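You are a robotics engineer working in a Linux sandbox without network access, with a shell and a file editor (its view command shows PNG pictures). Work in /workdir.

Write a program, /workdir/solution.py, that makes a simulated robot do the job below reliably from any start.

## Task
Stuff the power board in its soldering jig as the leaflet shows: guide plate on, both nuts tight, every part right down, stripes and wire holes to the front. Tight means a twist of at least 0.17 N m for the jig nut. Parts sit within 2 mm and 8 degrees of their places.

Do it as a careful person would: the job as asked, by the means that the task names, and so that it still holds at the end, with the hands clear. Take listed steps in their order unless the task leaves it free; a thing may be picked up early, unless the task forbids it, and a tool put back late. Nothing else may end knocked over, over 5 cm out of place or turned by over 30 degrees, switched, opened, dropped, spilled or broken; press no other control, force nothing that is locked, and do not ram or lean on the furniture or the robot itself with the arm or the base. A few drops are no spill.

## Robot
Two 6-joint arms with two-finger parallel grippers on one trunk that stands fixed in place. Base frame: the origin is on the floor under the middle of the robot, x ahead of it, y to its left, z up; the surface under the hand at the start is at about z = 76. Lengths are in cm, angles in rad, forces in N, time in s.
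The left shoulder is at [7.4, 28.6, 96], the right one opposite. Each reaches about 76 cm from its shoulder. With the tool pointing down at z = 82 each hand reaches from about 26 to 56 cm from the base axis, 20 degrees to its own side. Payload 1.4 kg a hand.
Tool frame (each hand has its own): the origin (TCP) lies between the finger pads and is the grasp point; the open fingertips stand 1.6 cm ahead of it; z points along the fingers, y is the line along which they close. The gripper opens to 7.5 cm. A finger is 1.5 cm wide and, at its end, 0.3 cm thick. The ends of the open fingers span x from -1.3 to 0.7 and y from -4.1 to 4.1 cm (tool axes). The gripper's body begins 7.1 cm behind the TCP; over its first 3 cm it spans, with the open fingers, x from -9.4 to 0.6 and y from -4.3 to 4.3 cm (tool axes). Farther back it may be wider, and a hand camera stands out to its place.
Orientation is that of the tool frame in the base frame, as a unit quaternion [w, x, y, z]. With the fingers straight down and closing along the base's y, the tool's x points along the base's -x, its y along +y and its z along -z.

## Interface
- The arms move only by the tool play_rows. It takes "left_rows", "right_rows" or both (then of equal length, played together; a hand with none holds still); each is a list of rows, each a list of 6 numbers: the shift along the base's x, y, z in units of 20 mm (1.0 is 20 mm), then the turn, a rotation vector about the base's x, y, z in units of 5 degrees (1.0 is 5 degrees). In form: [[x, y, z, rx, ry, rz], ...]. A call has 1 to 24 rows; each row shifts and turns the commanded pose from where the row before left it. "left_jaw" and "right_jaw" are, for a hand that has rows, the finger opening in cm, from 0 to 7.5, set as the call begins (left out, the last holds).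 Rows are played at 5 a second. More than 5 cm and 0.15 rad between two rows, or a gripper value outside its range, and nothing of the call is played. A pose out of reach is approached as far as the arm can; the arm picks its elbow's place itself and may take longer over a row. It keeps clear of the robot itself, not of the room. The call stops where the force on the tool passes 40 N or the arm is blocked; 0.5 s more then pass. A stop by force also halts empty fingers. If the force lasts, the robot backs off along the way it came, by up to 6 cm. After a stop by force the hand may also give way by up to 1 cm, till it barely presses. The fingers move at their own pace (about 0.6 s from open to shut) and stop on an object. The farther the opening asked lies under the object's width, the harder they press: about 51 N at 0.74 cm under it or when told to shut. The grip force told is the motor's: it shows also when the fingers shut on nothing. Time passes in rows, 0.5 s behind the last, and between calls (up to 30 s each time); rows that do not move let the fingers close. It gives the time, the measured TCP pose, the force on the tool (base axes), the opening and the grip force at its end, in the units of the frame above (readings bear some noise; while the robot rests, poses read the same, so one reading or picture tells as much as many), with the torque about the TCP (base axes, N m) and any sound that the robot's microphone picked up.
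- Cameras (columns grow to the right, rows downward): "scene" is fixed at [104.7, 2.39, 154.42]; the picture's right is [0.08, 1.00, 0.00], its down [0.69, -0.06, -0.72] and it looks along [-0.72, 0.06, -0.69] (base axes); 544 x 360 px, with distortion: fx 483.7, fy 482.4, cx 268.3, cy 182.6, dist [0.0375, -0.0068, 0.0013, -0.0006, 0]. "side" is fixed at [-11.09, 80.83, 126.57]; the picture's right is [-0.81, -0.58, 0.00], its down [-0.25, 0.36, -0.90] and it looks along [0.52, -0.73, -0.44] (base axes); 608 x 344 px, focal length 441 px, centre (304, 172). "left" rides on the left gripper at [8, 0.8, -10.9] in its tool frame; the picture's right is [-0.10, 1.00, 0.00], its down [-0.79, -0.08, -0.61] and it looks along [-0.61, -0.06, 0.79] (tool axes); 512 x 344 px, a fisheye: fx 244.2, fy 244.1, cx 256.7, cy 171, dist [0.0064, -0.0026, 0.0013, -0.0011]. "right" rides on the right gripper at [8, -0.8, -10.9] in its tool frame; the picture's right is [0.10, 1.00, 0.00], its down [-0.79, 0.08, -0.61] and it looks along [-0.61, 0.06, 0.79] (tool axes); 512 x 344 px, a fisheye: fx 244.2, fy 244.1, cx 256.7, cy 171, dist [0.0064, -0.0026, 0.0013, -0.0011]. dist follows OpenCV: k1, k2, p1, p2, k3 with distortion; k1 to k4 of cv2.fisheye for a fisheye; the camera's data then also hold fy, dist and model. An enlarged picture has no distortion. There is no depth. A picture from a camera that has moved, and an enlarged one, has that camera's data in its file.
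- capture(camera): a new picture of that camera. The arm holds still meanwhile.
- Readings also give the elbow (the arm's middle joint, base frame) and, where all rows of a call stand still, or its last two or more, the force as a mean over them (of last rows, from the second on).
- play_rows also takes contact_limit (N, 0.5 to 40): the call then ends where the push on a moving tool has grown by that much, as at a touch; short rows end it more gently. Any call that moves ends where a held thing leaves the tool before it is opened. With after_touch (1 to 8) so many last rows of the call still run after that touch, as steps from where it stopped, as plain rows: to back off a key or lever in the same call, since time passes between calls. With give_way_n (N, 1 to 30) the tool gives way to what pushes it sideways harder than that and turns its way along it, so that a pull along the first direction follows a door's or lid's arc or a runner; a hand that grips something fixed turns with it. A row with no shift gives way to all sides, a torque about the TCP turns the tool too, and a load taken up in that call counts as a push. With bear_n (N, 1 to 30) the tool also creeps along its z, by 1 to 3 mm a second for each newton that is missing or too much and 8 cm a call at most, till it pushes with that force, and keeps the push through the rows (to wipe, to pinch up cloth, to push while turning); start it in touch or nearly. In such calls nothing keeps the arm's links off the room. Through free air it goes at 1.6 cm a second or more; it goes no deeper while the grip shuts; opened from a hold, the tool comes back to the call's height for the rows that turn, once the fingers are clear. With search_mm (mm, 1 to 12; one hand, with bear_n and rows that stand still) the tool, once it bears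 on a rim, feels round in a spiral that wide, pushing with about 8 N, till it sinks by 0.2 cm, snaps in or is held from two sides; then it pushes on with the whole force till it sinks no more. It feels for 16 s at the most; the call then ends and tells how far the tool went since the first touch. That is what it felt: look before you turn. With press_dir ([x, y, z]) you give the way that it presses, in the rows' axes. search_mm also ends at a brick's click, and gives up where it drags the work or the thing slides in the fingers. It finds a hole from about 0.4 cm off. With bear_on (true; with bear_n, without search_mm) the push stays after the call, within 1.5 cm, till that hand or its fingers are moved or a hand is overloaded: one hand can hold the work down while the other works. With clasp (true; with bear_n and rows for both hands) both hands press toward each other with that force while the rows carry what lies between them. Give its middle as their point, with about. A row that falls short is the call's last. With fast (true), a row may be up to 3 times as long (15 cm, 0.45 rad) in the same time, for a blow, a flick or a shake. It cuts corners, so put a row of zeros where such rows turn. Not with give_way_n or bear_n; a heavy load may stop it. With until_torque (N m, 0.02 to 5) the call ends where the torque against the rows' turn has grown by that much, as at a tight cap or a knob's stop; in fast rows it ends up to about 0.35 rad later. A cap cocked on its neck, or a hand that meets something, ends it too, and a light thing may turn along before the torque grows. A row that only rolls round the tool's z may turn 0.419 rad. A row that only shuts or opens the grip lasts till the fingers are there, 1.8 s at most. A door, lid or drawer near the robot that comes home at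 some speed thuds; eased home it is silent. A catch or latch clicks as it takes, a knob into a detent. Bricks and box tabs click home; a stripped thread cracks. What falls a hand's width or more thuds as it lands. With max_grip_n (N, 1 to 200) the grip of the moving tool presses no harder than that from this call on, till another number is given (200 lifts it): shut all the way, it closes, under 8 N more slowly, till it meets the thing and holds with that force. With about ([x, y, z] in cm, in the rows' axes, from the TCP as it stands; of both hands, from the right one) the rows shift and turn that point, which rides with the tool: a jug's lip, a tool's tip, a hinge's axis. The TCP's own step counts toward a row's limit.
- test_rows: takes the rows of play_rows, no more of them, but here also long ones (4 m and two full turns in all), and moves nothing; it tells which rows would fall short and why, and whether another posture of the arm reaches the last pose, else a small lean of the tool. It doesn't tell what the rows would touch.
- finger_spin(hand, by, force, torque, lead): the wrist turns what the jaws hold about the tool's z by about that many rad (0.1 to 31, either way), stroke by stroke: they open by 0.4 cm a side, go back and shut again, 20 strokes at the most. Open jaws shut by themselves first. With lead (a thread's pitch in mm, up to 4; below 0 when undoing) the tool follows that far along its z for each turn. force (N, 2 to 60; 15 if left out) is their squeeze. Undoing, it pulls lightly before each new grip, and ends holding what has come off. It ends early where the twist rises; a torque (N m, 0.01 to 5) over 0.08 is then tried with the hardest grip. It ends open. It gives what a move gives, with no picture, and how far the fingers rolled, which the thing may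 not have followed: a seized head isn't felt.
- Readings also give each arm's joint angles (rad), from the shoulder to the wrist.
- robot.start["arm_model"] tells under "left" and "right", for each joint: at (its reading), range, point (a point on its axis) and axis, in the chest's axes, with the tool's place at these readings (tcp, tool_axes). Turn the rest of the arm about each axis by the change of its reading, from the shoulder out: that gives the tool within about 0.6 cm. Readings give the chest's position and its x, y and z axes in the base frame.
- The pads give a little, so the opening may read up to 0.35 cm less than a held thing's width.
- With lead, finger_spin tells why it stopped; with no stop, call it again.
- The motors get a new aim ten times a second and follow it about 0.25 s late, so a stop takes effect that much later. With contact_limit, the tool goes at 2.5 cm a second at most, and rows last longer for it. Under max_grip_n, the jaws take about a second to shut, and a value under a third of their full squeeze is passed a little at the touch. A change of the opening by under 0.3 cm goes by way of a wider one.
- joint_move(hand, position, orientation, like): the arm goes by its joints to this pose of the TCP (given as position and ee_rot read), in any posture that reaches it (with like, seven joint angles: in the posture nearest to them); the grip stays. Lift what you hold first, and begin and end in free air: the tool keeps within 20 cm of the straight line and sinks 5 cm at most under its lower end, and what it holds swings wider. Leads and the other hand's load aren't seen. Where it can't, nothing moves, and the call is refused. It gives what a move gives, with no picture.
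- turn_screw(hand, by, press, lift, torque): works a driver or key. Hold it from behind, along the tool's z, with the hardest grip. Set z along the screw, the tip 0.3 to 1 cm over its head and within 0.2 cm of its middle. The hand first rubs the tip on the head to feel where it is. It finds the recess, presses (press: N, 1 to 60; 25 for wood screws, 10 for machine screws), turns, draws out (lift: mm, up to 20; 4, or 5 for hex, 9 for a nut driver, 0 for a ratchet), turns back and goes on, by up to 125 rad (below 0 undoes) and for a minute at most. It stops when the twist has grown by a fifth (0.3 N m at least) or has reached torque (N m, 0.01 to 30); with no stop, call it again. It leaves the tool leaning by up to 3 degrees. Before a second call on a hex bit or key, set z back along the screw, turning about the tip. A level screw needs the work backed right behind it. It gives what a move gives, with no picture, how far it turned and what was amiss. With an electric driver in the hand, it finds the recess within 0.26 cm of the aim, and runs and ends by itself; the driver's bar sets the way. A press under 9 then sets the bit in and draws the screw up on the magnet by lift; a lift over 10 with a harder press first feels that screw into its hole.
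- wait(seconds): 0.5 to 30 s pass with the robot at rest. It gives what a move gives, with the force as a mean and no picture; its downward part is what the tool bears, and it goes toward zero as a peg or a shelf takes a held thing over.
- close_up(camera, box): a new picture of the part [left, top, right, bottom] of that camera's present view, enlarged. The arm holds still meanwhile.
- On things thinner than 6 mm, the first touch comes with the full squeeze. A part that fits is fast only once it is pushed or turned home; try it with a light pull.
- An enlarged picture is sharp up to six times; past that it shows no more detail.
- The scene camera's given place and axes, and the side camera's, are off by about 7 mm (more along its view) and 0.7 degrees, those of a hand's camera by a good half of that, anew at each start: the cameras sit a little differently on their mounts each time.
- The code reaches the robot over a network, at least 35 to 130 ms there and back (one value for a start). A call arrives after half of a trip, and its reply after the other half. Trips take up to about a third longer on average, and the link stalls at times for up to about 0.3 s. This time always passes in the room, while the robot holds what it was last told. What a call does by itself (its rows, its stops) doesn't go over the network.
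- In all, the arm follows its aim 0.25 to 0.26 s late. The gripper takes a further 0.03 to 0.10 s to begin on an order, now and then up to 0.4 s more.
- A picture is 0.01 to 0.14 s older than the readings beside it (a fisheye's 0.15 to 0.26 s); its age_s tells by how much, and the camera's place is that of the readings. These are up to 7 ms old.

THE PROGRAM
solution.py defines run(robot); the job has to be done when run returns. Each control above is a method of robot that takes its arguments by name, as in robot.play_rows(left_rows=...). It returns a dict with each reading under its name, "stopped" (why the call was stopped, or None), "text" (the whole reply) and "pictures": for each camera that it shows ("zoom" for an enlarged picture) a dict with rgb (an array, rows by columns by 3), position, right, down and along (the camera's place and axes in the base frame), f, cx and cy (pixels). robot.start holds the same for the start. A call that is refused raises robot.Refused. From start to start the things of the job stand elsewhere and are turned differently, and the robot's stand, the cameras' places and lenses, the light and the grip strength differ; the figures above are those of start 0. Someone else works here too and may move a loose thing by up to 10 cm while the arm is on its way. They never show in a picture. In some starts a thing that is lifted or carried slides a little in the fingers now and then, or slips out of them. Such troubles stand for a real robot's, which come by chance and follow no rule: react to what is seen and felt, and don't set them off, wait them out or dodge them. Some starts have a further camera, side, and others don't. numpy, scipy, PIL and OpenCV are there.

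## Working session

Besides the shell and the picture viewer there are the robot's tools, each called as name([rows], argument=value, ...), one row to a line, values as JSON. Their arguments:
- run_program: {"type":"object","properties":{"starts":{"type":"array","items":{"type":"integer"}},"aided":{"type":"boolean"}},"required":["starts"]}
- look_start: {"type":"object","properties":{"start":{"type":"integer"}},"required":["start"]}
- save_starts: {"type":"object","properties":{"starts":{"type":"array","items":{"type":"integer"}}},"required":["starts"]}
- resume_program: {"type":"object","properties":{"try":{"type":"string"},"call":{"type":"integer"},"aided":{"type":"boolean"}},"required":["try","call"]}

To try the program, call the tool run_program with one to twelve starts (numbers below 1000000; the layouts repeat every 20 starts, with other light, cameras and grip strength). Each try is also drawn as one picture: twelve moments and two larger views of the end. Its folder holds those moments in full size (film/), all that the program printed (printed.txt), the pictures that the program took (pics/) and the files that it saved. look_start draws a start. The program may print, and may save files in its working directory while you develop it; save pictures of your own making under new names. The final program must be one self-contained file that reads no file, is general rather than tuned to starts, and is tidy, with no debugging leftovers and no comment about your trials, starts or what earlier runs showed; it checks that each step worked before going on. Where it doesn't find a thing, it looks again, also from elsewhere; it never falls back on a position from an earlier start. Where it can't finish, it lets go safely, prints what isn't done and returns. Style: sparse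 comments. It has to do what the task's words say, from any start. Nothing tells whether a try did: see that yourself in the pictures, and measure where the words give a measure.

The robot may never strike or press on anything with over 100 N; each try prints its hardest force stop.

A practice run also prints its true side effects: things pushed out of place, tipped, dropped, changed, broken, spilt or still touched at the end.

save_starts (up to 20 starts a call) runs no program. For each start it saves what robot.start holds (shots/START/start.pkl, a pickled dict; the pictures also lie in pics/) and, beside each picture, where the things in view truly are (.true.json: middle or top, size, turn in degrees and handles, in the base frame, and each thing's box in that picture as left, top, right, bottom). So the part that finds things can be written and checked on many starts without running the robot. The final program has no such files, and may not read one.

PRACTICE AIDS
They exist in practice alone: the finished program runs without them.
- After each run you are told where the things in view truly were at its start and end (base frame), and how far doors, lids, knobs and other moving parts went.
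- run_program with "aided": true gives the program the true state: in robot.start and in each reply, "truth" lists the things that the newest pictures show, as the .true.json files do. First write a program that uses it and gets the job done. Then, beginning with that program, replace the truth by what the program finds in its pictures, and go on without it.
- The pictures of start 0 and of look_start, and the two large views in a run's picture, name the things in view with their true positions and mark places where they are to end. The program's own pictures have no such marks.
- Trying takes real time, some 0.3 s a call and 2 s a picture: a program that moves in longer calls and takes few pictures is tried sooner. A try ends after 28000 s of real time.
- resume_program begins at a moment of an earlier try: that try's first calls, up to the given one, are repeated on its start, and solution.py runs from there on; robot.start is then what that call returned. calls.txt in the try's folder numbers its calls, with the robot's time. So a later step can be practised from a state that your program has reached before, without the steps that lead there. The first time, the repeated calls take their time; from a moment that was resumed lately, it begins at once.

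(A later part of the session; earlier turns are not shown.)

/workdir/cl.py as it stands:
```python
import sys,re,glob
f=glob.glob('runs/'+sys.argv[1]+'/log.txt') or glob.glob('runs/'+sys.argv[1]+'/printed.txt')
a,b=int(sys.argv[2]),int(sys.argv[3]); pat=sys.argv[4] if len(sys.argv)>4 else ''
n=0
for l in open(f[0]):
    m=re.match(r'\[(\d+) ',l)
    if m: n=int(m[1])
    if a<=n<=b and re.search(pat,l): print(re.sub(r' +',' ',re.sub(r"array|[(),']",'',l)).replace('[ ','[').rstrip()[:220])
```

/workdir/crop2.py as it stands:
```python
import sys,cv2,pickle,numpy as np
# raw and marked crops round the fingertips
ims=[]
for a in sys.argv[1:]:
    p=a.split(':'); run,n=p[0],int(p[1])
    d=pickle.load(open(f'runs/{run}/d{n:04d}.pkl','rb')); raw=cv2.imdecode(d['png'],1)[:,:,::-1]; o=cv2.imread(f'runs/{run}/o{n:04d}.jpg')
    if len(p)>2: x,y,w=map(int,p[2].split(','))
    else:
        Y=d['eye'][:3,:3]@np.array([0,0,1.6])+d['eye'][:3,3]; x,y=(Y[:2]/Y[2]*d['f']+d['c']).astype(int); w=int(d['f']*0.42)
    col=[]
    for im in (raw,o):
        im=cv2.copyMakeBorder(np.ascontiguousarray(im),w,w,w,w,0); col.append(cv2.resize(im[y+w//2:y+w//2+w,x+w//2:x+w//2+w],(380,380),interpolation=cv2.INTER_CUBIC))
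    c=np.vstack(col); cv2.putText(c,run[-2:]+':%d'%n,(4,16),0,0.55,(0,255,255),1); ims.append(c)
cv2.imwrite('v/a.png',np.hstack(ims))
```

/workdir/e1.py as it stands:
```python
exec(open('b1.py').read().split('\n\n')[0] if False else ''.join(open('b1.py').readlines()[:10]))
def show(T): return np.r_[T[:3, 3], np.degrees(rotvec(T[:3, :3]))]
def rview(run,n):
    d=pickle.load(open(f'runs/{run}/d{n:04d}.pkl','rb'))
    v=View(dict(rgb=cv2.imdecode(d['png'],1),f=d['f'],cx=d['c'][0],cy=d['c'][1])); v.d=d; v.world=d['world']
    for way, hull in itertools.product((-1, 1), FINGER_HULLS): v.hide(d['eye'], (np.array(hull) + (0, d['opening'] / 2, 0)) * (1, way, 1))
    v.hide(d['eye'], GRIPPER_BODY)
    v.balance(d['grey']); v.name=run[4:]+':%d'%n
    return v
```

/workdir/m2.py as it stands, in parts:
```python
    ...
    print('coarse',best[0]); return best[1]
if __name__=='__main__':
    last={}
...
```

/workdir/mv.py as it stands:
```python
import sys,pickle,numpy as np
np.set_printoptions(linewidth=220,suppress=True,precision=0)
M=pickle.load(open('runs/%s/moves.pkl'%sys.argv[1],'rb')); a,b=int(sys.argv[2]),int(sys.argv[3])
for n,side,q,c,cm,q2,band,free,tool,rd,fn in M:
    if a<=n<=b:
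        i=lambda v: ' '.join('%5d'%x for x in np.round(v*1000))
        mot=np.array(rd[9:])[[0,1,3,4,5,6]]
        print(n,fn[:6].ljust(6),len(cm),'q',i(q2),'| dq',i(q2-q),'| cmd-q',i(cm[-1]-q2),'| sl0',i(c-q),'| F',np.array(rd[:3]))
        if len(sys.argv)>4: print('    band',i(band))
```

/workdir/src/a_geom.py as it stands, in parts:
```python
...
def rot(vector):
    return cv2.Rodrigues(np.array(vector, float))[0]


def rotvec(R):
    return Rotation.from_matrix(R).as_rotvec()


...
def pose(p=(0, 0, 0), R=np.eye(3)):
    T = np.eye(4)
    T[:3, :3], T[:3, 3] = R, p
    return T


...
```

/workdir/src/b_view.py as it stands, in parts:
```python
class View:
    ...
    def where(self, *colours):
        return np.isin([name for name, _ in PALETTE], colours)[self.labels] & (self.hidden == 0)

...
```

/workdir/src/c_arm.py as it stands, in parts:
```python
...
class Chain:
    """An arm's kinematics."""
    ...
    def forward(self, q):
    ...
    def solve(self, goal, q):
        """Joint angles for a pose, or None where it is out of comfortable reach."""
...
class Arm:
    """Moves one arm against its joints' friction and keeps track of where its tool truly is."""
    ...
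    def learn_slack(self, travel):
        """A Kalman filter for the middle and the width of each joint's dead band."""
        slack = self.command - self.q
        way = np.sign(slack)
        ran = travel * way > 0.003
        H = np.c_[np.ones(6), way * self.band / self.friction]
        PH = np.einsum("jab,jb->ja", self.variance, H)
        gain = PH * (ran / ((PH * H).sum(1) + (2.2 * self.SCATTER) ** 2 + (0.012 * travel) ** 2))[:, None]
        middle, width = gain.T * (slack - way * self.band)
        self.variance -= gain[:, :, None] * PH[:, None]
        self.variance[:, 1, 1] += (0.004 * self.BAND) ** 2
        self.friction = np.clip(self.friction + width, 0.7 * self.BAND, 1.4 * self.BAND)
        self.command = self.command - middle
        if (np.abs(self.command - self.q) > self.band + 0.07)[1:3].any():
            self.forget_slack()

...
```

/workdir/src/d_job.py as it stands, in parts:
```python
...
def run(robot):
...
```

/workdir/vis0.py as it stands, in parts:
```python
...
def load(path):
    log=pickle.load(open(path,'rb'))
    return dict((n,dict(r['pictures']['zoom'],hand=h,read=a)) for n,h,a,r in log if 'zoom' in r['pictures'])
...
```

```bash
cd /workdir; python mv.py 030_start38 535 543 b; echo; python mv.py 030_start39 504 512 b; echo; python mv.py 030_start43 378 386 b; python crop2.py 030_start41:85 030_start41:87 030_start41:89 030_start41:98
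```

```text
535 follow 14 q  1023  1082   810   830  2132   897 | dq   682   619  -991   269   422   571 | cmd-q     9    44    -6    16    12    40 | sl0    -1   -33     2    15    -4     1 | F [ 1. -0.  3.]
    band     8    28    19    17    14    14
537 follow 3 q  1025  1113   810   830  2137   935 | dq     2    31     0     0     5    38 | cmd-q     6    32   -15    16    10    19 | sl0     8    41   -13    17    14    21 | F [-3.  8.  1.]
    band     8    39    19    17    14    14
539 follow 3 q  1025  1119   850   767  2137   948 | dq     0     6    39   -63     0    14 | cmd-q     7    30    27    -6    12    14 | sl0     6    36   -15    16    13    16 | F [ 0. -0.  3.]
    band     8    39    19    17    14    14
540 settle 2 q  1027  1119   852   770  2137   950 | dq     2     0     3     3     0     2 | cmd-q     8    17     7    29     6     5 | sl0     7    33    21   -13    12    14 | F [ 2. -1.  1.]
    band     8    39    19    17    14    14
541 settle 2 q  1027  1119   852   795  2137   950 | dq     0     0     0    25     0     0 | cmd-q     4   -43     6    12     3   -16 | sl0     8    17    12    24     6     5 | F [-0. -0. -5.]
    band     8    39    19    17    14    14
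542 settle 2 q  1027  1119   826   788  2139   950 | dq     0     0   -26    -7     2     0 | cmd-q     2   -21    -2   -15     0    -8 | sl0     4   -43     6    14     3   -16 | F [-1.  3. -3.]
    band     8    39    19    17    14    14
543 settle 2 q  1027  1119   826   788  2139   950 | dq     0     0     0     0     0     0 | cmd-q     1   -11    37    -8     0    -4 | sl0     2   -21    -7   -15     0    -8 | F [ 4. -6.  1.]
    band     8    39    18    17    14    14

504 follow 22 q   838  1064   815  1054  1823   816 | dq  1353   983 -1070  -168   256  1311 | cmd-q     5     0    74   -52    16    20 | sl0    -7    14   -20    16    16   -19 | F [ 1. -0.  2.]
    band     9    19    20    18    15    16
506 follow 2 q   838  1027   883   959  1824   822 | dq     0   -37    67   -95     1     5 | cmd-q     7   -25    47     0    17    20 | sl0     7    25    74   -19    15    18 | F [ 8. -9. -1.]
    band     9    32    20    18    15    16
508 follow 6 q   838  1035   970   881  1826   828 | dq     0     8    87   -78     2     7 | cmd-q     7    45   -13    25    14    12 | sl0     7   -31    22     0    17    17 | F [-3.  5.  2.]
    band     9    32    20    18    15    16
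509 settle 2 q   838  1035   972   881  1826   826 | dq     0     0     2     0     0    -2 | cmd-q     4    19    -9    40     7   -19 | sl0     7    39   -13    25    14    14 | F [ 3. -3.  1.]
    band     9    32    20    18    15    16
510 settle 2 q   838  1035   972   882  1826   817 | dq     0     0     0     1     0    -9 | cmd-q     2    10    -4    51     4   -12 | sl0     4    19    -9    40     7   -19 | F [ 2. -2.  0.]
    band     9    32    20    18    15    16
511 settle 2 q   838  1035   978   885  1826   824 | dq     0     0     7     3     0     6 | cmd-q     1     5    -9    59     2    15 | sl0     2    10    -4    51     4   -14 | F [ 6. -6. -0.]
    band     9    32    20    18    15    16
512 settle 2 q   838  1035   971   919  1826   824 | dq     0     0    -7    34     0     0 | cmd-q     0     2   -25    15     1     8 | sl0     1     5    -9    34     2    16 | F [-4.  6. -2.]
    band     9    32    20    19    15    16

378 follow 14 q  1084  1040   850   938  2063   960 | dq   704   619 -1014   335   375   665 | cmd-q     5    48   -27    14    20    15 | sl0     0   -27   -19    17    -2     0 | F [-0.  1.  3.]
    band     8    26    18    16    14    15
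380 follow 2 q  1080  1052   893   884  2065   957 | dq    -4    12    42   -54     2    -2 | cmd-q    -8    34    -1    -1    16   -17 | sl0     7    40   -22    15    15    15 | F [-2. -0.  3.]
    band     8    36    18    16    14    15
382 follow 3 q  1080  1087   886   872  2069   953 | dq     0    35    -7   -12     4    -4 | cmd-q    -7    24   -13   -30    12   -12 | sl0    -8    36    -1   -10    16   -17 | F [-6.  8.  1.]
    band     8    36    18    15    14    15
383 settle 2 q  1080  1081   884   851  2069   956 | dq     0    -6    -2   -21     0     2 | cmd-q    -4   -41    -6   -13   -18    15 | sl0    -7    29   -16   -24    14   -14 | F [ 2. -7. -4.]
    band     8    36    18    15    14    15
384 settle 2 q  1080  1068   884   851  2064   956 | dq     0   -13     0     0    -5     0 | cmd-q    -2   -30    -3    27   -16     8 | sl0    -4   -39    -6   -14   -18    15 | F [  7. -14.  -2.]
    band     8    37    18    15    14    15
385 settle 2 q  1080  1068   920   851  2064   956 | dq     0     0    36     0     0     0 | cmd-q    -1   -16    -2    14    -8     4 | sl0    -2   -32    -3    27   -15     8 | F [  4. -10.   0.]
    band     8    36    18    15    14    15
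386 settle 2 q  1080  1068   918   851  2064   956 | dq     0     0    -1     0     0     0 | cmd-q     0    -8   -36     7    -4     2 | sl0    -1   -16    -2    14    -8     4 | F [-2.  6. -3.]
    band     8    36    18    15    14    15
```

View /workdir/v/a.png

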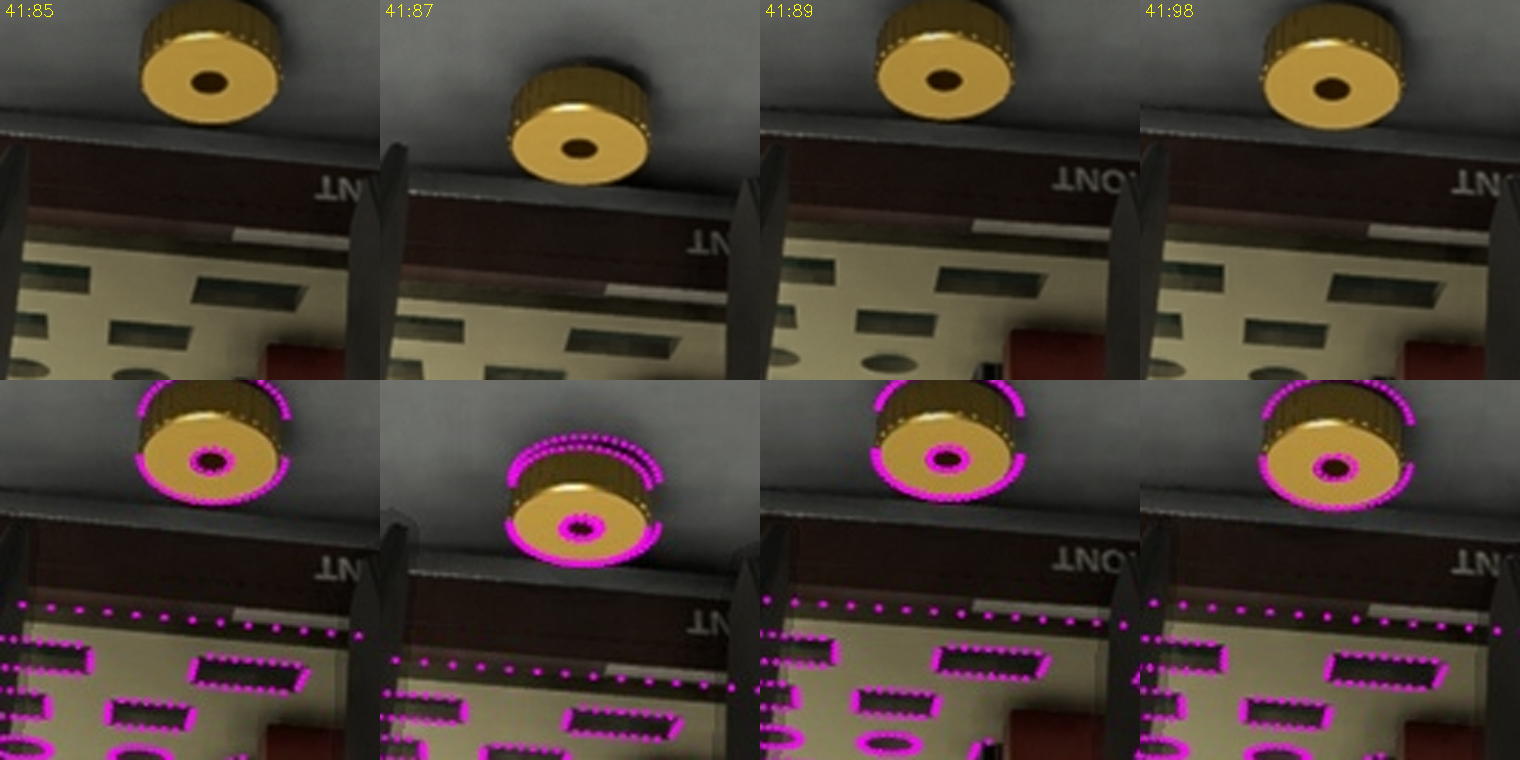

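```bash
cd /workdir; head -12 b1.py; ls shots | tr '\n' ' '; cat > p3.py <<'E'
exec(open('e1.py').read())
import re
st=pickle.load(open('shots/0/start.pkl','rb'))
chest = pose(st["chest position"], rot(rotvec(np.array(st["chest axes"]).T)))
CH={s:Chain(st['arm_model'][s],chest) for s in ('left','right')}
data=[]
for f in sorted(glob.glob('runs/028_*/moves.pkl')+glob.glob('runs/030_*/moves.pkl')):
    M=pickle.load(open(f,'rb'))
    stops={int(m[1]) for m in re.finditer(r'\[(\d+) \d+s\] CALL.*stopped in',open(f[:-9]+'log.txt').read())}
    for side in CH:
        ch=CH[side]; S=[]
        for n,sd,q,c,cm,q2,band,free,tool,rd,fn in M:
            if sd!=side: continue
            A,B=ch.forward(c)[0],ch.forward(cm[-1])[0]
            # length of the last monotonic run of each joint's command
            P=np.vstack([c,cm]); run=np.zeros(6)
            for j in range(6):
                d=np.diff(P[:,j])[::-1]; d=d[np.abs(d)>1e-9]
                for x in d:
                    if x*d[0]<0: break
                    run[j]+=x
            S.append(dict(n=n,q=q,q2=q2,dp=B[:3,3]-A[:3,3],dR=B[:3,:3]@A[:3,:3].T,free=free,fn=fn,stop=n in stops,run=run,c=c,end=cm[-1],
                          reach=norm(ch.reach(q2)[:2]),J=ch.forward(q2)[1]))
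        data.append((f[5:16],side,S))
pickle.dump(data,open('p3.pkl','wb'))
print(len(data))
E
time python p3.py
```

```text
exec(open('dev.py').read())
def dview(run,n):
    d=pickle.load(open(glob.glob(f'runs/{run}*/d{n:04d}.pkl')[0],'rb'))
    v=View(dict(rgb=cv2.imdecode(d['png'],1),f=d['f'],cx=d['c'][0],cy=d['c'][1])); v.d=d
    v.world=d['eye']@inv(d['tool'])
    for way, hull in itertools.product((-1, 1), FINGER_HULLS):
        v.hide(d['eye'], (np.array(hull) + (0, d['opening'] / 2, 0)) * (1, way, 1))
    v.hide(d['eye'], GRIPPER_BODY)
    if d['grey'] is not None: v.balance(d['grey'])
    return v
0 1 10 11 12 13 14 15 16 17 18 19 2 3 4 5 6 7 8 9 48
real	0m10.957s
user	0m10.779s
sys	0m0.259s
```

```bash
cd /workdir; cat > p4.py <<'E'
exec(open('p3.py').read().split('data=[]')[0])
data=pickle.load(open('p3.pkl','rb'))
np.set_printoptions(precision=0,suppress=True,linewidth=200)
for name,side,S in data:
    if name!=sys.argv[1] or side!=sys.argv[2]: continue
    ch=CH[side]; T=ch.forward(S[0]['q'])[0]
    for m in S:
        T=pose(T[:3,3]+m['dp'],m['dR']@T[:3,:3])
        if m['stop']: T=ch.forward(m['q2'])[0]; print(m['n'],'stop'); continue
        if m['free'] and (np.abs(m['run'][1:4])>0.09).all():
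            c=ch.solve(T,m['q2'])
            band=Arm.BAND*np.r_[1,0.1+m['reach']/44.5,1,1,1,1]
            i=lambda v: ' '.join('%5d'%x for x in np.round(v*1000))
            print(m['n'],i(m['q2']),'|',None if c is None else i(c-m['q2']-np.sign(m['run'])*band),'|',i(m['end']-m['q2']-np.sign(m['run'])*band))
E
python p4.py 030_start40 right | head -70
```

```text
82   772   960   702  1376  1681   755 |    -2   -25    26   -16     1     4 |    -1   -36    57   -31    -2    10
86   673  1000   707  1226  1581   212 |     6   -10     6     0     2    -2 |    13   -24    60   -23    10   -10
88   891  1045   573  1404  1786  1276 |    -1     5   -17     9     0     4 |    -1   -35   123   -74   -31    -4
90  -550   -78  2090  1094  1598  -498 |     6    -6     0   -10   -15    -2 |    -4    13   -58    49   -37   -17
94   927   785  1408   747  1828   907 |     1   -11    -1    -7     3     2 |   -11   -36     1     0   -22   -10
98 stop
102   916   705  1324   884  1808   898 |    -2    -9    -9     2     4     1 |     3     1    -2    -2     9     1
104   575   906   978  1032  1312  -868 |     1    14   -53    32    -9    -5 |     5   -12    20   -24     6    -6
233 stop
333   456   755  1082  1268  1549   484 |    -7     0   -15     5    22    18 |    -7     2    -2     1    11     5
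361   444   752  1074  1268  1565   480 |    -3     6   -19     6    19    20 |     5     1    12    -2    -3    10
394   263   232  2030   636  1617   254 |    -3     0     0    -4    14    25 |     3    -4     5    -2     8     6
396   854   729  1295   728  1793   838 |    -7     0    -6     2     3    14 |    -2     1    -8     2    -3    -7
421    71   203  2070   615  1579    68 |    -4     7    -8     2    13    26 |     6    -3     3     7    15    14
423   777   597  1519   620  1758   755 |   -10    -6     3    -4     3    17 |    -1    -4    -1     2     4     4
493   233   348  1890   608  1622   224 |     6    -3    -8     6    30    38 |    12    -5    -4     9    24    23
514    59   412  1930   567  1572    48 |   -21    -6   -11     0   -31   -16 |   -12    -3     3   -11   -27   -31
521    62   358  1866   676  1580    60 |     7     1   -11     5    24    34 |    11    -4     0     2    24    19
538   211   480  1838   436  1645   230 |   -21    -8    -6    -4   -32   -22 |   -14    -1     2    -6   -28   -39
544   215   431  1756   554  1640   196 |     8    -3    -6     6     8    18 |    13    -5     6     2     8     7
570    55   540  1747   575  1579    56 |   -23    -4   -16    -3   -30   -21 |   -16    -3    -5   -10   -32   -35
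577    56   487  1664   683  1579    52 |     5     4   -20    15     9    33 |    11    -1    -7    14     7    20
658   386   400  1942    14  1830   276 |     8    -8    -3    -1     9    22 |    12   -10     5    -3     7     9
660   906   848  1271   205  2208   665 |    -8    -6    -3    -4     9    21 |    -4    -1    -4    -1     4     8
675  -556   -71  1970  1196  1565  -496 |    -3     0    -6    -4    -6    14 |     1     0    46   -35     7   -19
699   451   755  1053  1289  1563   494 |    -7    -9    -1    -1     5    16 |    -2    -2    34   -23    -1    -3
703   207   874   864  1376  1563   246 |    -6     0   -13     6     3    14 |    -3    -4    -1    -3    -1    -1
705   458   468  1554  1076  1564   501 |   -10    -8     3     3     1    11 |    -3    -3     8    -2    -3    -3
716   205   442  1767   323  1674   172 |     6    -3   -10     4    10    32 |    10    -4    -4     9     6    20
718   774   736  1356   350  1943   686 |   -14   -10     5    -9     0    13 |   -10    -7     8   -10    -7     1
739    55   533  1576   578  1582    41 |     7    -3   -12     6    21    31 |    13    -5    -1     4    20    20
```

```bash
cd /workdir; cat > p5.py <<'E'
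exec(open('p3.py').read().split('data=[]')[0])
data=pickle.load(open('p3.pkl','rb'))
np.set_printoptions(precision=0,suppress=True,linewidth=200)
i=lambda v: ' '.join('%4d'%x for x in np.round(v*1000))
for name,side,S in data:
    ch=CH[side]; T=ch.forward(S[0]['q'])[0]; A=[];B=[];bad=0
    for m in S:
        T=pose(T[:3,3]+m['dp'],m['dR']@T[:3,:3])
        if m['stop']: T=ch.forward(m['q2'])[0]; continue
        if m['free'] and (np.abs(m['run'][1:4])>0.09).all():
            c=ch.solve(T,m['q2'])
            band=Arm.BAND*np.r_[1,0.1+m['reach']/44.5,1,1,1,1]
            if c is None: bad+=1; continue
            A.append(c-m['q2']-np.sign(m['run'])*band); B.append(m['end']-m['q2']-np.sign(m['run'])*band)
    A,B=np.array(A),np.array(B)
    print(name,side[0],len(A),bad,'mean',i(A.mean(0)),'sd',i(A.std(0)),'max',i(np.abs(A).max(0)[1:4]),'| now',i(np.sqrt((B**2).mean(0))))
E
python p5.py
```

```text
028_start22 l 41 0 mean    0   -2  -16    9   -2    0 sd    6    8   13    9   11   10 max   17   53   31 | now    7    7    9   11   12   11
028_start22 r 32 0 mean   -3    5  -19   13    8   22 sd    7    7   14   10   14   18 max   18   47   29 | now    6    6   13   13   14   13
028_start23 l 36 0 mean   -3  -11    4   -3   -7   -4 sd    7   10   14    8    9   11 max   27   36   23 | now    8    8   12   13   11   11
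028_start23 r 24 0 mean   -1   -4   -3    0    6   19 sd    7    7   10    8   12   15 max   24   24   17 | now    8   10   20   15   15   14
028_start24 l 37 0 mean    2  -14    1    1    2   -1 sd    6    8   11    7   11   11 max   32   38   21 | now    7    9   11   13   10   11
028_start24 r 28 0 mean   -1    0  -12    6   10   17 sd    6    7   14   10   14   15 max   17   45   26 | now    7    6   20   15   14   13
028_start25 l 33 0 mean   -1  -12   -6    7   -1   -7 sd    6    7   10    9   10   12 max   33   35   26 | now    6    9   14   14   10   11
028_start25 r 40 0 mean   -3   -5   -1   -1    6   14 sd    7    5    9    6   14   16 max   15   27   15 | now    8    9   20   12   13   16
028_start26 l 89 0 mean   -2   -3   -8    0   -3  -16 sd    6   10   16   11   10   11 max   27   40   35 | now    7   11   23   14   10    9
028_start26 r 86 0 mean   -7   15  -21   17    2    0 sd    5   12   20   12    9    7 max   48   87   48 | now    5   10   20   13   10    8
028_start27 l 104 0 mean    1   -1  -13    5    2    1 sd    5    8   16   10    9    7 max   29   63   36 | now    6    8   13   11   11    7
028_start27 r 126 0 mean   -4    2   -3  -14   -8    0 sd    6    8   15   13   14   10 max   33   44   45 | now    7   19   38   29   17   11
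028_start28 l 40 0 mean   -5  -15   22  -24  -15  -38 sd    7   20   40   36   17   37 max   68  134   98 | now    7    7   10   13   10   10
028_start28 r 26 0 mean    4    0  -11   14   21   35 sd    8    6    9   15   20   30 max   11   29   45 | now    7    6   11   10   14   17
028_start29 l 37 0 mean    0   -4  -21   17   -1   -1 sd    8    9   20   16   11    8 max   21   73   59 | now    8    8   13   13   11    9
028_start29 r 23 0 mean    4   -5    1   -3   15   24 sd    7    7    7    6   13   17 max   19   16   12 | now   10    9   27   19   15   15
028_start30 l 36 0 mean    3    0  -12   -1    1    4 sd    8    8   16   10   14   10 max   21   71   30 | now    7    8   10   13   12   10
028_start30 r 24 0 mean   -3   -5   -6    5    2    0 sd    8    6    8    8   14   14 max   16   19   18 | now    7    9   12   11   14   16
028_start31 l 40 0 mean   -2  -11   -4    4    1   -5 sd    6   11   13    9   13   10 max   30   39   24 | now    7   10   16   13   14    9
028_start31 r 25 0 mean    6   -7    2   -3   18   35 sd    8    8   11    8   21   24 max   18   22   17 | now    9   10   19   17   16   17
028_start32 l 48 0 mean    3    5  -22    9   -1    6 sd    9   14   26   16   10    9 max   51  115   71 | now    7    8   14   15   11    7
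028_start32 r 28 0 mean   -5   -4   -6    1    2   15 sd    6    9   15    9   14   18 max   33   45   21 | now    6   12   22   15   14   18
028_start33 l 39 0 mean   -5   71   51 -113   -2   -8 sd    6   78   67  112   15   13 max  235  194  275 | now    6    9   12   15   11   10
028_start33 r 38 0 mean   -1    0   15  -22   15   15 sd    9   31   67   94   17   17 max  135  243  322 | now    7    7   14   14   16   16
030_start34 l 31 0 mean    2  -14    9  -10    0   -2 sd    7    9   14   12   11   10 max   35   51   41 | now    8   10   19   15   11   10
030_start34 r 31 0 mean   -7   -8    6  -11    0    6 sd    9    7   10    9   14   13 max   28   23   32 | now    8   11   16   11   14   14
030_start35 l 45 0 mean    5   -9    1   -4    4    6 sd    7    7   10    9   10   10 max   25   22   40 | now    6    7   11   12   10    9
030_start35 r 31 0 mean   -3   -6   -1    0    3   10 sd    9    7    9    7   16   17 max   20   21   16 | now    9   10   16   11   16   16
030_start36 l 37 0 mean   -2   -5  -24   20   -3    0 sd    7    9   17   15   14    7 max   32   69   52 | now   10    9   11   11   13    9
030_start36 r 29 0 mean   -1   -8    5   -9    6   13 sd    6    4    9    7   16   16 max   19   24   20 | now    8    6   11    9   14   15
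030_start37 l 44 0 mean    3  -14    3   -7   -5  -20 sd    7   13   14   16   14   21 max   42   46   46 | now    8    9   13   17   13   13
030_start37 r 25 0 mean    2   -1  -12   13    4    1 sd    9    8   14   11   14   14 max   24   35   28 | now    8   12   23   14   14   16
030_start38 l 40 0 mean    2   -4  -13    4    1  -27 sd    7   11   20   11   13   27 max   28   66   32 | now    8   10   18   14   12   11
030_start38 r 32 0 mean   -1    0  -14   10   -7   -4 sd    8    8   14   11   15   14 max   19   48   29 | now    9    9   18   13   15   14
030_start39 l 79 0 mean   -1    9  -25   10    1   -2 sd    7   11   21   12   11    6 max   31   68   35 | now    7   11   18   13   12    8
030_start39 r 82 0 mean   -4    8  -20    5   18   47 sd    8   11   16   23   11   17 max   55   74  156 | now    7   14   28   33   10   13
030_start40 l 35 0 mean   -3   -4  -21   20    1   -7 sd    6    8   18   17   10   11 max   25   70   64 | now    6    7   11   12   10   10
030_start40 r 29 0 mean   -3   -4   -7    1    3   12 sd    9    7   13    9   15   16 max   25   53   32 | now    9   13   32   21   16   16
030_start41 l 29 0 mean    6  -14   -3    3    6    3 sd    7    9   13   13   10   11 max   28   43   34 | now    6   10   16   17   11   10
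030_start41 r 35 0 mean    2   -5   -1    1   11   22 sd    8    7   11    9   17   19 max   32   41   19 | now    8    8   11   11   15   17
030_start42 l 38 0 mean   -2   -9    9  -11   -2   -1 sd    6   11   17   12    9   10 max   51   68   48 | now    7   10   14   14   10   10
030_start42 r 36 0 mean   -3   -4   -1   -1    7   19 sd    7    6   12    8   13   17 max   20   46   18 | now    7   10   24   18   14   14
030_start43 l 37 0 mean    0   -7   -5    0    4    0 sd    6    7   12    9   10    7 max   29   38   31 | now    7    8   15   15   10    8
030_start43 r 29 0 mean   -3   -3   -7    3    2   15 sd    8    6   12    8   17   18 max   14   41   25 | now    8    7   15   12   16   18
030_start44 l 34 0 mean   -3  -10   -6    6    1   -3 sd    6    8    9   10   13   11 max   29   18   32 | now    7   10   14   13   14   11
030_start44 r 26 0 mean   -1    1  -10    8   11   28 sd    8    7   12   10   14   23 max   18   50   29 | now   10   16   46   29   18   17
030_start45 l 30 0 mean    1   -6   -4   -2    3   -2 sd    6    6   10   12   13   13 max   18   22   38 | now    7   10   17   15   13   13
030_start45 r 33 0 mean   -6   -5    5   -8    3   16 sd    8    6   11   10   15   17 max   18   28   27 | now    7    9   15   14   14   16
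```

```bash
cd /workdir; python p4.py 028_start28 left | head -32; python cl.py 028_start28 0 2000 'CALL|TROUBLE' | cut -c1-200; python p4.py 028_start33 right | head -30;  python cl.py 028_start33 0 2000 'CALL|TROUBLE' | cut -c1-220
```

```text
1  -528    47  1904  1192  1578  -520 |     7    -5    -2     6    -7    -2 |     7    -5    -2     6    -7    -2
5   322   443  1452  1254  1556   314 |    -1    -5    -4     1     6     3 |    -4    -6    -2     2    15     5
7   484   646  1124  1367  1577   476 |    -4     6   -16     8    -2     6 |    -4     9   -12     8    -7     5
9   314   438  1445  1260  1574   328 |     1     1    -6     0    -1    -6 |     4    -2     5    -4    -2   -10
13   352   536  1445  1164  1560   358 |     2    -9     5    -6     2    -3 |     5    -6    10    -8     1     0
15   536   747  1178  1210  1556   532 |    -2     0   -12     7   -23     3 |    -3     6   -12    10   -25     5
17   298   718  1276  1143  1563  -216 |     5    -6    -7     5    -5    -6 |     7    -1    -5     5    -4    -4
19   461   527  1574  1033  1563   803 |     0     0    -7     5     4     7 |    -5     3     3    -3    -1     7
23  -114   553  1612   966  1666  1455 |   -18    -3    -2     0    27     3 |   -18    -5     8   -10    26     5
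29  -116   522  1606   985  1666  1462 |   -12    -6    -7     5   -11    -9 |   -11    -3    -2     6    -8    -7
30   423   831  1098  1063  1586   424 |    -4    -4   -14     9     0    -3 |     0    -9     6    -5    10     2
42   303   437  1450  1244  1560   310 |     6     0   -11     5     2     0 |     8    -3     3     0     2     1
44    82   628  1156  1351  1560    87 |     9    -2   -10     8    -1     2 |     6    -3     4     0     0     2
46  -425   686  1410  1040  1573  1144 |     2    -8    -2    -2    -7    35 |    -6     1    -4    -5   -11    30
52  -433   676  1388  1065  1570  1142 |   -16   -13   -11    10     4   -22 |   -13    -9    -7    10     9   -25
53   437   846  1082  1210  1551   448 |    -8    -2   -22    13    -1    -6 |     1     5   -13     3    10    -5
238   480   389  1991   598  1652   482 |    -2    -1    -7     2    -9    -7 |    -2     4    -1    -1   -15    -3
245   482   328  1908   728  1633   474 |    10    -3    -4    12    -1     2 |    10    -5     8     3     9     7
247   204   611  1502   856  1579   120 |     3    -5    -7    16    -4   -11 |     3    -7     4     3     4    -6
305 stop
333   884   972   940  1110  1713   914 |    -8   -39    73   -77   -21   -66 |    -2    -3    25   -44     4     9
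343   301   215  2056   415  1544   334 |   -10    -7    22   -30   -37   -76 |     6     3    14   -10    12    -7
357  1051  1045   855   950  1990   972 |    -8   -52    93   -79   -17   -70 |    -6   -17    14    -6     4     8
365   553    89  2344   -27  1850   492 |   -12   -13    27   -47   -34   -78 |     4     4    16   -19    11    -8
379  -531    60  1886  1194  1584  -530 |    -9    10    -6     9   -27   -78 |     6    -4     1     0    -3    -2
430   843  1056   821  1057  1788   822 |    -8   -39    68   -72   -23   -68 |    -3   -11     5   -13    -3     7
438   274   239  2074   296  1570   300 |   -16    -6    14   -23   -41   -77 |    -1    -5     2    -4    -3    -3
454  1018  1057   892   789  2116   906 |    -9   -44    80   -80   -19   -73 |    -5     0   -19    10     2    10
464  1012  1020   808   882  2108   906 |     2   -54   101   -75    -9   -59 |    10   -10    16     6    15    16
466   441   136  2380  -227  1788   410 |   -10   -10    26   -44   -34   -75 |    10    -2    15   -24    13    -9
482  -522    58  1886  1200  1581  -523 |   -14     7     4     3   -29   -80 |    -2    -1     4    -7    -2    -5
583   830  1042   894   841  1933   769 |    -6   -43    68   -71   -23   -70 |    -3   -14    -1    -5    -1     4
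[231 373s] CALL play_rows {until_torque: 0.25} [stopped in row 7 right hand: the torque grew by the amount asked; the commanded pose is now the measured one]
[305 507s] CALL play_rows {fast: True} [stopped in row 16 left hand: the held thing left the tool; the commanded pose is now the measured one]
76   772   953   716  1355  1686   762 |    -3    -2   -18    10     2     3 |    -2     9   -31    26    -7     2
80   691   978   748  1198  1614   130 |     7    -1   -13     7    -3    -2 |    15     1    -3     2    -5     0
82   922   982   733  1294  1830  1204 |    -1     5   -22     8     1     4 |     5    11   -19     4    -4     5
84  -540   -78  2052  1134  1588  -590 |     1    -6    -1    -7   -14    -1 |    -2   -10    17   -21    -5    -9
88   938   750  1394   747  1810   816 |    -2    -8    -3    -6     3     4 |    -1    -2     2   -10    17     7
95  -547   -82  2046  1130  1590  -594 |    13    69   243  -322     6     1 |     4    -8    19   -12    -5    -8
99   941   794  1320   776  1840   816 |    10   135    47  -180    12    16 |     7    -7     1    -2   -12    17
108   949   751  1232   896  1831   836 |    13    77   149  -220    33    11 |     0    -7     6    -1    20    -1
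110   603   918   943  1030  1322  -936 |    13    34   219  -285    16     6 |     4   -22    39   -36    12    -4
112   602   890  1030   938  1330  -952 |    12    42   206  -276    21    12 |    -1     0    30   -26     6     5
155 stop
243 stop
246 stop
256 stop
357   480   728  1116  1226  1541   398 |    -5   -13    -7    15     2    17 |   -10     2     6     6     5    14
384   470   736  1092  1254  1590   398 |    -3    -9    -3    10    14    20 |    -1    -8    32   -24   -10    13
388   552   189  2264   219  1812   396 |     1   -15    -9    19    21    22 |    -5    -2    -5     1    -3     2
394   549   115  2198   330  1818   400 |     0    -7   -14    28    22    20 |    -2     1   -10    21     6     1
396  1030   714  1390   430  2114   824 |    -2    -8    -9    19    19    32 |    -3    -5     5    -8     5     7
409   289   238  2154   450  1658   200 |   -17   -18     0     4   -20   -18 |   -11     2     3   -13   -34   -40
415   291   173  2094   554  1654   184 |     0    -6    -6    14    37    19 |     1     1    -2     8    25     3
417   887   707  1330   658  1849   761 |     0    -6   -15    25    20    24 |     0    -3    -7     6     9     3
432    96   245  2154   495  1600     0 |   -19   -22    -3     3   -18   -20 |   -15    -2    -3    -8   -29   -38
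438    94   180  2084   601  1604    -5 |    -2    -9    -3    12    38    16 |     0    -2     2     7    24     1
440   803   597  1500   624  1789   686 |    -1   -12     3     8    15    23 |    -1    -6     8   -11     3     3
535   253   334  1890   601  1644   138 |    -3   -14    -1    10    39    18 |     2    -3    -3     7    25     4
554    80   403  1946   544  1602   -26 |   -19   -20    -4     4   -18   -16 |   -12    -6    -1    -5   -32   -32
561    85   337  1880   657  1602   -20 |     2   -10    -9    15    26    29 |     4     2    -6    10    12    11
580   464   721  1124  1240  1584   412 |     3    -7    -8     8    13    17 |     6    -2     5    -8    -3    -3
584   254   440  1918   333  1692   162 |   -24   -19    -1     5    16   -15 |   -24    -8    -3     1     0   -31
[94 167s] CALL play_rows {} [stopped in row 6 right hand: the held thing left the tool; the commanded pose is now the measured one]
[94 167s] TROUBLE the nut slipped in the fingers
[155 268s] CALL play_rows {fast: True} [stopped in row 9 right hand: the held thing left the tool; the commanded pose is now the measured one]
[243 408s] CALL play_rows {until_torque: 0.25} [stopped in row 7 right hand: the torque grew by the amount asked; the commanded pose is now the measured one]
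[246 420s] CALL play_rows {until_torque: 0.25} [stopped in row 12 right hand: the held thing left the tool; the commanded pose is now the measured one]
[256 435s] CALL play_rows {until_torque: 0.25} [stopped in row 7 right hand: the torque grew by the amount asked; the commanded pose is now the measured one]
[269 462s] CALL play_rows {} [stopped in row 6 left hand: the held thing left the tool; the commanded pose is now the measured one]
[269 462s] TROUBLE the nut slipped in the fingers
```

```bash
cd /workdir; cat > p6.py <<'E'
exec(open('p3.py').read().split('data=[]')[0])
data=pickle.load(open('p3.pkl','rb'))
np.set_printoptions(precision=1,suppress=True,linewidth=200)
def fsolve(ch,T,q):
    for _ in range(8):
        F,J=ch.forward(q); R=T[:3,:3]@F[:3,:3].T
        miss=np.r_[T[:3,3]-F[:3,3],cv2.Rodrigues(R)[0].ravel()]
        st=np.linalg.solve(J.T@J+1e-7*np.eye(6),J.T@miss); q=q+st*min(1,0.2/(np.abs(st).max()+1e-12))
        if np.abs(st).max()<3e-3: return q
    return None
def replay(side,S,qmid=0.008,ssag=0.0,L=2.0,over=False,forget=True,v0=0.01,s0=None,dyn=0.012):
    ch=CH[side]; B=Arm.BAND; fr=B.copy(); sag=np.zeros(6); T=ch.forward(S[0]['q'])[0]; out=[]
    ssag=np.ones(6)*ssag
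    P=np.array([np.diag([v0,0.12*b,s])**2 for b,s in zip(B,ssag)]); prev=S[0]['q']
    for m in S:
        q,q2=m['q'],m['q2']; band=fr*np.r_[1,0.1+m['reach']/44.5,1,1,1,1]
        if not np.allclose(prev,q): T=ch.forward(q)[0]; P[:,0,0]+=band**2
        prev=q2
        T=pose(T[:3,3]+m['dp'],m['dR']@T[:3,:3])
        if m['stop']: T=ch.forward(q2)[0]; P[:,0,0]+=band**2; continue
        tr=q2-q; k=np.exp(-norm(tr)/L); sag=sag*k
        K=np.array([1,1,k]); P=P*np.outer(K,K); P[:,2,2]+=(1-k*k)*ssag**2
        P[:,0,0]+=(norm(tr)*qmid)**2
        P[:,2 if ssag.any() else 0,2 if ssag.any() else 0]+=1e-6+(0.003**2 if m['fn']=='grip' else 0)
        if m['fn']=='dip': P[1,2 if ssag.any() else 0,2 if ssag.any() else 0]+=0.01**2
        if not m['free']: continue
        c=fsolve(ch,T,m['end'])
        if c is None: continue
        slack=c+sag-q2; way=np.sign(slack)
        sure=(np.abs(m['run'])>0.12)&(m['run']*tr>0)
        ev=np.where(sure,np.sign(m['run']),np.sign(m['end']-q2)); ok=sure|(tr*ev>0.003)
        e=(slack-ev*band)*ok
        out.append((norm(tr),e,ok,norm(m['J'][:3]@e),m['n']))
        if over: way=np.where(sure,np.sign(m['run']),way)
        ran=tr*way>0.003
        H=np.c_[np.ones(6),way*band/fr,np.ones(6)]
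        PH=np.einsum('jab,jb->ja',P,H)
        gain=PH*(ran/((PH*H).sum(1)+(2.2*Arm.SCATTER)**2+(dyn*tr)**2))[:,None]
        mid,w,s=gain.T*(slack-way*band)
        P-=gain[:,:,None]*PH[:,None]; P[:,1,1]+=(0.004*B)**2
        fr=np.clip(fr+w,0.7*B,1.4*B); sag=sag-s; c=c-mid
        if forget and (np.abs(c+sag-q2)>band+0.07)[1:3].any(): c=q2-sag; P[:,0,0]+=band**2
        T=ch.forward(c)[0]
    return out
def score(**k):
    O=[o for name,side,S in data if name>'029' or name[-2:] not in('26','27') for o in replay(side,S,**k)]
    txt=''
    for nm,sel in (('long',lambda o:o[0]>0.4),('short',lambda o:o[0]<=0.4)):
        X=[o for o in O if sel(o)]
        E=np.array([o[1] for o in X]); ok=np.array([o[2] for o in X]); d=np.array([o[3] for o in X])
        txt+=' %s rms %s tcp %.2f p99 %.2f max %.2f |'%(nm,np.sqrt((E**2).sum(0)/ok.sum(0))*1000,np.sqrt((d**2).mean()),np.percentile(d,99),np.sort(d)[-3])
    print(k,'\n  ',txt,flush=True)
if __name__=='__main__':
    from multiprocessing import Pool
    V=eval(sys.argv[1])
    def f(k): score(**k)
    Pool(2).map(f,V,1)
E
export OMP_NUM_THREADS=1; time python p6.py "[{},dict(forget=False),dict(forget=False,over=True),dict(forget=False,over=True,qmid=0.001,ssag=0.008,L=2),dict(forget=False,over=True,qmid=0.001,ssag=0.008,L=6),dict(forget=False,over=False,qmid=0.001,ssag=0.008,L=2)]"
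```

```text
{} 
    long rms [ 5.3  9.5 13.9 15.1  6.7  7.1] tcp 0.52 p99 1.38 max 2.71 | short rms [ 3.6  6.6 11.   9.9  5.5  5.3] tcp 0.35 p99 1.26 max 2.01 |
{'forget': False} 
    long rms [ 5.3  9.4 14.  14.7  6.8  7.1] tcp 0.51 p99 1.37 max 2.64 | short rms [ 3.6  6.6 11.   9.8  5.5  5.3] tcp 0.35 p99 1.25 max 2.01 |
{'forget': False, 'over': True} 
    long rms [ 6.1  9.4 14.  14.   7.5  7.3] tcp 0.52 p99 1.47 max 2.92 | short rms [ 3.5  6.3 10.9  9.5  5.3  4.9] tcp 0.34 p99 1.23 max 2.31 |
{'forget': False, 'over': True, 'qmid': 0.001, 'ssag': 0.008, 'L': 2} 
    long rms [ 4.6  8.6 12.7 11.9  6.1  6.1] tcp 0.49 p99 1.32 max 2.25 | short rms [ 3.1  6.1 10.   9.4  4.1  5. ] tcp 0.31 p99 1.09 max 2.13 |
{'forget': False, 'over': True, 'qmid': 0.001, 'ssag': 0.008, 'L': 6} 
    long rms [ 4.7  9.  12.9 11.9  6.1  6.3] tcp 0.50 p99 1.39 max 2.18 | short rms [ 3.2  6.6 10.6  9.4  4.2  5. ] tcp 0.32 p99 1.12 max 2.25 |
{'forget': False, 'over': False, 'qmid': 0.001, 'ssag': 0.008, 'L': 2} 
    long rms [ 4.7  8.5 13.  12.1  6.3  6.5] tcp 0.49 p99 1.30 max 1.93 | short rms [ 3.2  6.1 10.   9.7  4.2  5.2] tcp 0.32 p99 1.12 max 1.85 |
real	0m13.099s
user	0m24.339s
sys	0m0.125s
```

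```bash
cd /workdir; export OMP_NUM_THREADS=1; time python p6.py "[dict(forget=False,over=o,qmid=q,ssag=np.array(s)*1e-3,L=L,v0=v) for o in (False,) for q in (0.0003,0.002) for s in ([4,7,11,8,7,7],[3,5,7,5,5,5]) for L in (0.5,1.5) for v in (0.005,)]"
```

```text
{'forget': False, 'over': False, 'qmid': 0.0003, 'ssag': array([0., 0., 0., 0., 0., 0.]), 'L': 0.5, 'v0': 0.005} 
    long rms [ 4.7  8.2 13.1 12.   6.7  6.7] tcp 0.50 p99 1.40 max 1.81 | short rms [ 3.3  6.  10.3  9.1  4.   5.4] tcp 0.31 p99 1.03 max 1.82 |
{'forget': False, 'over': False, 'qmid': 0.0003, 'ssag': array([0., 0., 0., 0., 0., 0.]), 'L': 1.5, 'v0': 0.005} 
    long rms [ 4.7  8.1 12.7 11.9  6.7  6.6] tcp 0.49 p99 1.30 max 1.81 | short rms [ 3.3  6.1 10.1  9.3  3.9  5.3] tcp 0.31 p99 1.04 max 1.81 |
{'forget': False, 'over': False, 'qmid': 0.0003, 'ssag': array([0., 0., 0., 0., 0., 0.]), 'L': 0.5, 'v0': 0.005} 
    long rms [ 4.7  8.3 13.1 11.9  6.6  6.6] tcp 0.50 p99 1.38 max 1.85 | short rms [ 3.3  6.1 10.2  9.1  4.   5.4] tcp 0.31 p99 1.11 max 1.80 |
{'forget': False, 'over': False, 'qmid': 0.0003, 'ssag': array([0., 0., 0., 0., 0., 0.]), 'L': 1.5, 'v0': 0.005} 
    long rms [ 4.7  8.2 12.8 11.8  6.6  6.6] tcp 0.49 p99 1.28 max 1.80 | short rms [ 3.3  6.1 10.   9.2  4.   5.3] tcp 0.31 p99 1.05 max 1.88 |
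{'forget': False, 'over': False, 'qmid': 0.002, 'ssag': array([0., 0., 0., 0., 0., 0.]), 'L': 0.5, 'v0': 0.005} 
    long rms [ 4.6  8.3 12.6 12.6  5.9  6.5] tcp 0.48 p99 1.34 max 2.14 | short rms [ 3.2  6.1 10.9  9.2  4.5  5.1] tcp 0.32 p99 1.11 max 2.14 |
{'forget': False, 'over': False, 'qmid': 0.002, 'ssag': array([0., 0., 0., 0., 0., 0.]), 'L': 1.5, 'v0': 0.005} 
    long rms [ 4.7  8.3 12.6 12.7  5.9  6.6] tcp 0.49 p99 1.34 max 2.22 | short rms [ 3.2  6.2 10.3  9.3  4.5  5.2] tcp 0.32 p99 1.13 max 1.96 |
{'forget': False, 'over': False, 'qmid': 0.002, 'ssag': array([0., 0., 0., 0., 0., 0.]), 'L': 0.5, 'v0': 0.005} 
    long rms [ 4.7  8.4 12.7 12.7  5.8  6.6] tcp 0.48 p99 1.36 max 2.06 | short rms [ 3.3  6.2 10.5  9.2  4.6  5.2] tcp 0.32 p99 1.12 max 2.25 |
{'forget': False, 'over': False, 'qmid': 0.002, 'ssag': array([0., 0., 0., 0., 0., 0.]), 'L': 1.5, 'v0': 0.005} 
    long rms [ 4.7  8.4 12.7 12.7  5.9  6.6] tcp 0.48 p99 1.34 max 2.14 | short rms [ 3.3  6.2 10.4  9.3  4.6  5.2] tcp 0.32 p99 1.15 max 2.19 |
real	0m18.317s
user	0m35.377s
sys	0m0.144s
```

```bash
cd /workdir; for d in runs/0[12]*_start* runs/030*; do f=$d/log.txt; [ -f $f ] || f=$d/printed.txt; n=$(grep -c "STEP" $f); s=$(grep -h "TROUBLE.*slipped\|slipped" $f | cut -c1-70 | tr '\n' ';'); echo "$d steps $n $s"; done 2>/dev/null | awk '$3>3 || NF>3'
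```

```text
runs/024_start15 steps 0 [296 551s] TROUBLE the nut slipped out of the fingers;
runs/025_start5 steps 0 [305 465s] TROUBLE the transformer slipped out of the fingers;
runs/026_start20 steps 21 
runs/026_start21 steps 21 
runs/028_start22 steps 21 
runs/028_start23 steps 21 
runs/028_start24 steps 21 
runs/028_start25 steps 21 
runs/028_start26 steps 21 
runs/028_start27 steps 21 
runs/028_start28 steps 21 
runs/028_start29 steps 21 
runs/028_start30 steps 21 
runs/028_start31 steps 21 
runs/028_start32 steps 21 
runs/028_start33 steps 21 [94 167s] TROUBLE the nut slipped in the fingers;[269 462s] TROUBLE the nut slipped in the fingers;
runs/030_start34 steps 21 
runs/030_start35 steps 21 
runs/030_start36 steps 21 
runs/030_start37 steps 21 
runs/030_start38 steps 21 
runs/030_start39 steps 18 
runs/030_start40 steps 21 
runs/030_start41 steps 21 
runs/030_start42 steps 21 
runs/030_start43 steps 21 
runs/030_start44 steps 21 
runs/030_start45 steps 21 
```

```bash
cd /workdir; python cl.py 030_start34 0 2000 'STEP|TROUBLE' | tail -12; a=$(python cl.py 030_start34 0 2000 'STEP small' | head -1 | sed 's/\[\([0-9]*\) .*/\1/'); b=$(python cl.py 030_start34 0 2000 'STEP film' | head -1 | sed 's/\[\([0-9]*\) .*/\1/');  python cl.py 030_start34 $((a+1)) $b 'sight|load|sunk|lower|seen|grip|creep|settle'
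```

```text
[506 835s] STEP relay -4.4 -2.2
[535 875s] STEP relay 4.4 -2.2
[573 924s] STEP relay 8.0 -2.2
[598 959s] STEP small capacitor 4.4 1.0
[629 1003s] STEP small capacitor 7.8 1.0
[655 1037s] STEP film capacitor -8.0 0.6
[683 1079s] STEP film capacitor -4.2 0.6
[709 1114s] STEP ring choke -2.0 4.8
[714 1124s] TROUBLE a ring choke isnt where it was
[747 1170s] STEP transformer -7.2 4.0
[776 1215s] STEP large capacitor 3.0 4.5
[808 1259s] STEP large capacitor 7.4 4.5
[604 970s] sight_small small capacitor [[37.55 1.28 0.2 0. 0. 0.32]]
[606 972s] sight_small small capacitor [[37.63 1.35 0.35 0. 0. 0.08]]
[608 975s] settle True 1 [0.04 -0.09 0.1 -0.14 -0.13 -0.15]
[609 976s] grip 0 1.46 50.1
[611 978s] load small capacitor True [0.01 -0.08 0.07 0.18 0.07 -0.68] 0.97 60
[613 982s] load small capacitor True [0. -0.08 0.09 0.04 0.02 0.38] 0.81 44
[614 984s] settle True 0 [0.06 0.08 -0.17 0.17 0.09 -0.02]
[615 984s] load small capacitor True [-0.07 -0.33 0.58 0.06 -0.1 7.45] 0.82 47
[617 986s] settle True 2 [0.01 0.04 0.02 -0.23 0.63 0.57]
[618 986s] load small capacitor True NOT SEEN 0.67 37
[620 990s] creep [0.04 -0.02 0.61 0.83 0.36 -0.61] F [-5. -4. 5.3]
[621 991s] creep [0.04 -0.06 0.52 0.74 0.38 -0.59] F [-7.1 -7. 4.4]
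[622 993s] creep [0.04 -0.06 0.52 0.74 0.38 -0.59] F [-6. -5.2 6.2]
[623 995s] creep [-0.09 -0.03 0.23 0.17 -0.18 -0.61] F [0.5 2.9 1.3]
[625 999s] creep [-0.04 -0.11 0.41 -0.34 -0.05 0.54] F [-5.1 -4.9 9.1]
[625 999s] lower_in np.True_ 14 False
[627 1001s] grip 2.25 2.26 0.1
[629 1003s] sunkfit small capacitor [-0.02 -0.03 0.12 0.01 0. -5.93] 0.91 59
[629 1003s] sunkfit small capacitor [-0.03 -0.11 -0.16 0.01 0. -5.97] 0.91 59
[629 1003s] sunkfit small capacitor [-0.03 -0.16 -0.46 0. 0.01 -5.8 ] 0.91 60
[629 1003s] sunkfit small capacitor [-0.02 -0.14 -0.33 2.57 0.58 -5.49] 0.75 49
[629 1003s] sunkfit small capacitor [-0.04 0.1 0.06 -2.17 0.05 -5.21] 0.85 56
[629 1003s] sunkfit small capacitor [0.3 -0.06 -0.18 0.82 6.2 -7.95] 0.92 61
[629 1003s] sunkfit small capacitor [-0.34 -0.07 -0.17 1.18 -4.72 -2.44] 0.91 59
[629 1003s] seen_down True 1
[631 1007s] sight_small small capacitor [[31.65 1.06 0.21 0. 0. -0.23]]
[633 1008s] sight_small small capacitor [[31.66 1.12 0.36 0. 0. -0.87]]
[634 1010s] settle True 0 [-0.02 -0.01 -0. -0.21 -0.06 -0.19]
[635 1012s] grip 0 1.47 49.7
[637 1013s] load small capacitor True [0.01 -0.03 0.05 0.28 0.03 0.73] 0.84 51
[639 1016s] load small capacitor True [0.03 -0.16 0.14 -0.02 -0.02 0.48] 0.77 41
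[643 1022s] settle True 3 [0.08 0.07 0.09 0.25 -0.89 -0.01]
[644 1022s] load small capacitor True [0.03 -0.12 0.09 0.03 -0.01 0.71] 0.75 38
[645 1024s] settle True 1 [-0.02 0.04 0.23 0.24 -0.52 0.02]
[646 1024s] load small capacitor True [0.03 -0.18 0.13 -0.02 -0.01 0.78] 0.94 49
[648 1027s] creep [0.14 -0.12 0.31 -0.77 -0.42 -0.09] F [0.9 1.4 -2. ]
[649 1029s] creep [0.04 -0.17 0.01 -1.52 -1.03 -0.13] F [0.4 1. -0.7]
[651 1033s] creep [0.04 -0.35 0.17 -0.7 -0.04 0.46] F [3.5 2.1 9.4]
[651 1033s] lower_in np.True_ 14 False
[653 1035s] grip 2.27 2.25 0.0
[655 1037s] sunkfit small capacitor [-0.04 -0.02 0.1 0.01 0. 2.47] 0.85 56
[655 1037s] sunkfit small capacitor [-0.03 -0.11 -0.17 0.01 0. 2.37] 0.85 56
[655 1037s] sunkfit small capacitor False 0.53 35
[655 1037s] sunkfit small capacitor [-0.01 -0.1 -0.31 0.9 -0.89 -1.55] 0.67 44
[655 1037s] sunkfit small capacitor [-0.01 0.13 0.03 -1.58 0.48 2.13] 0.82 54
[655 1037s] sunkfit small capacitor [0.26 -0.01 -0.21 -0.47 4.37 0.3 ] 0.85 56
[655 1037s] sunkfit small capacitor False 0.33 22
[655 1037s] seen_down True 1
```

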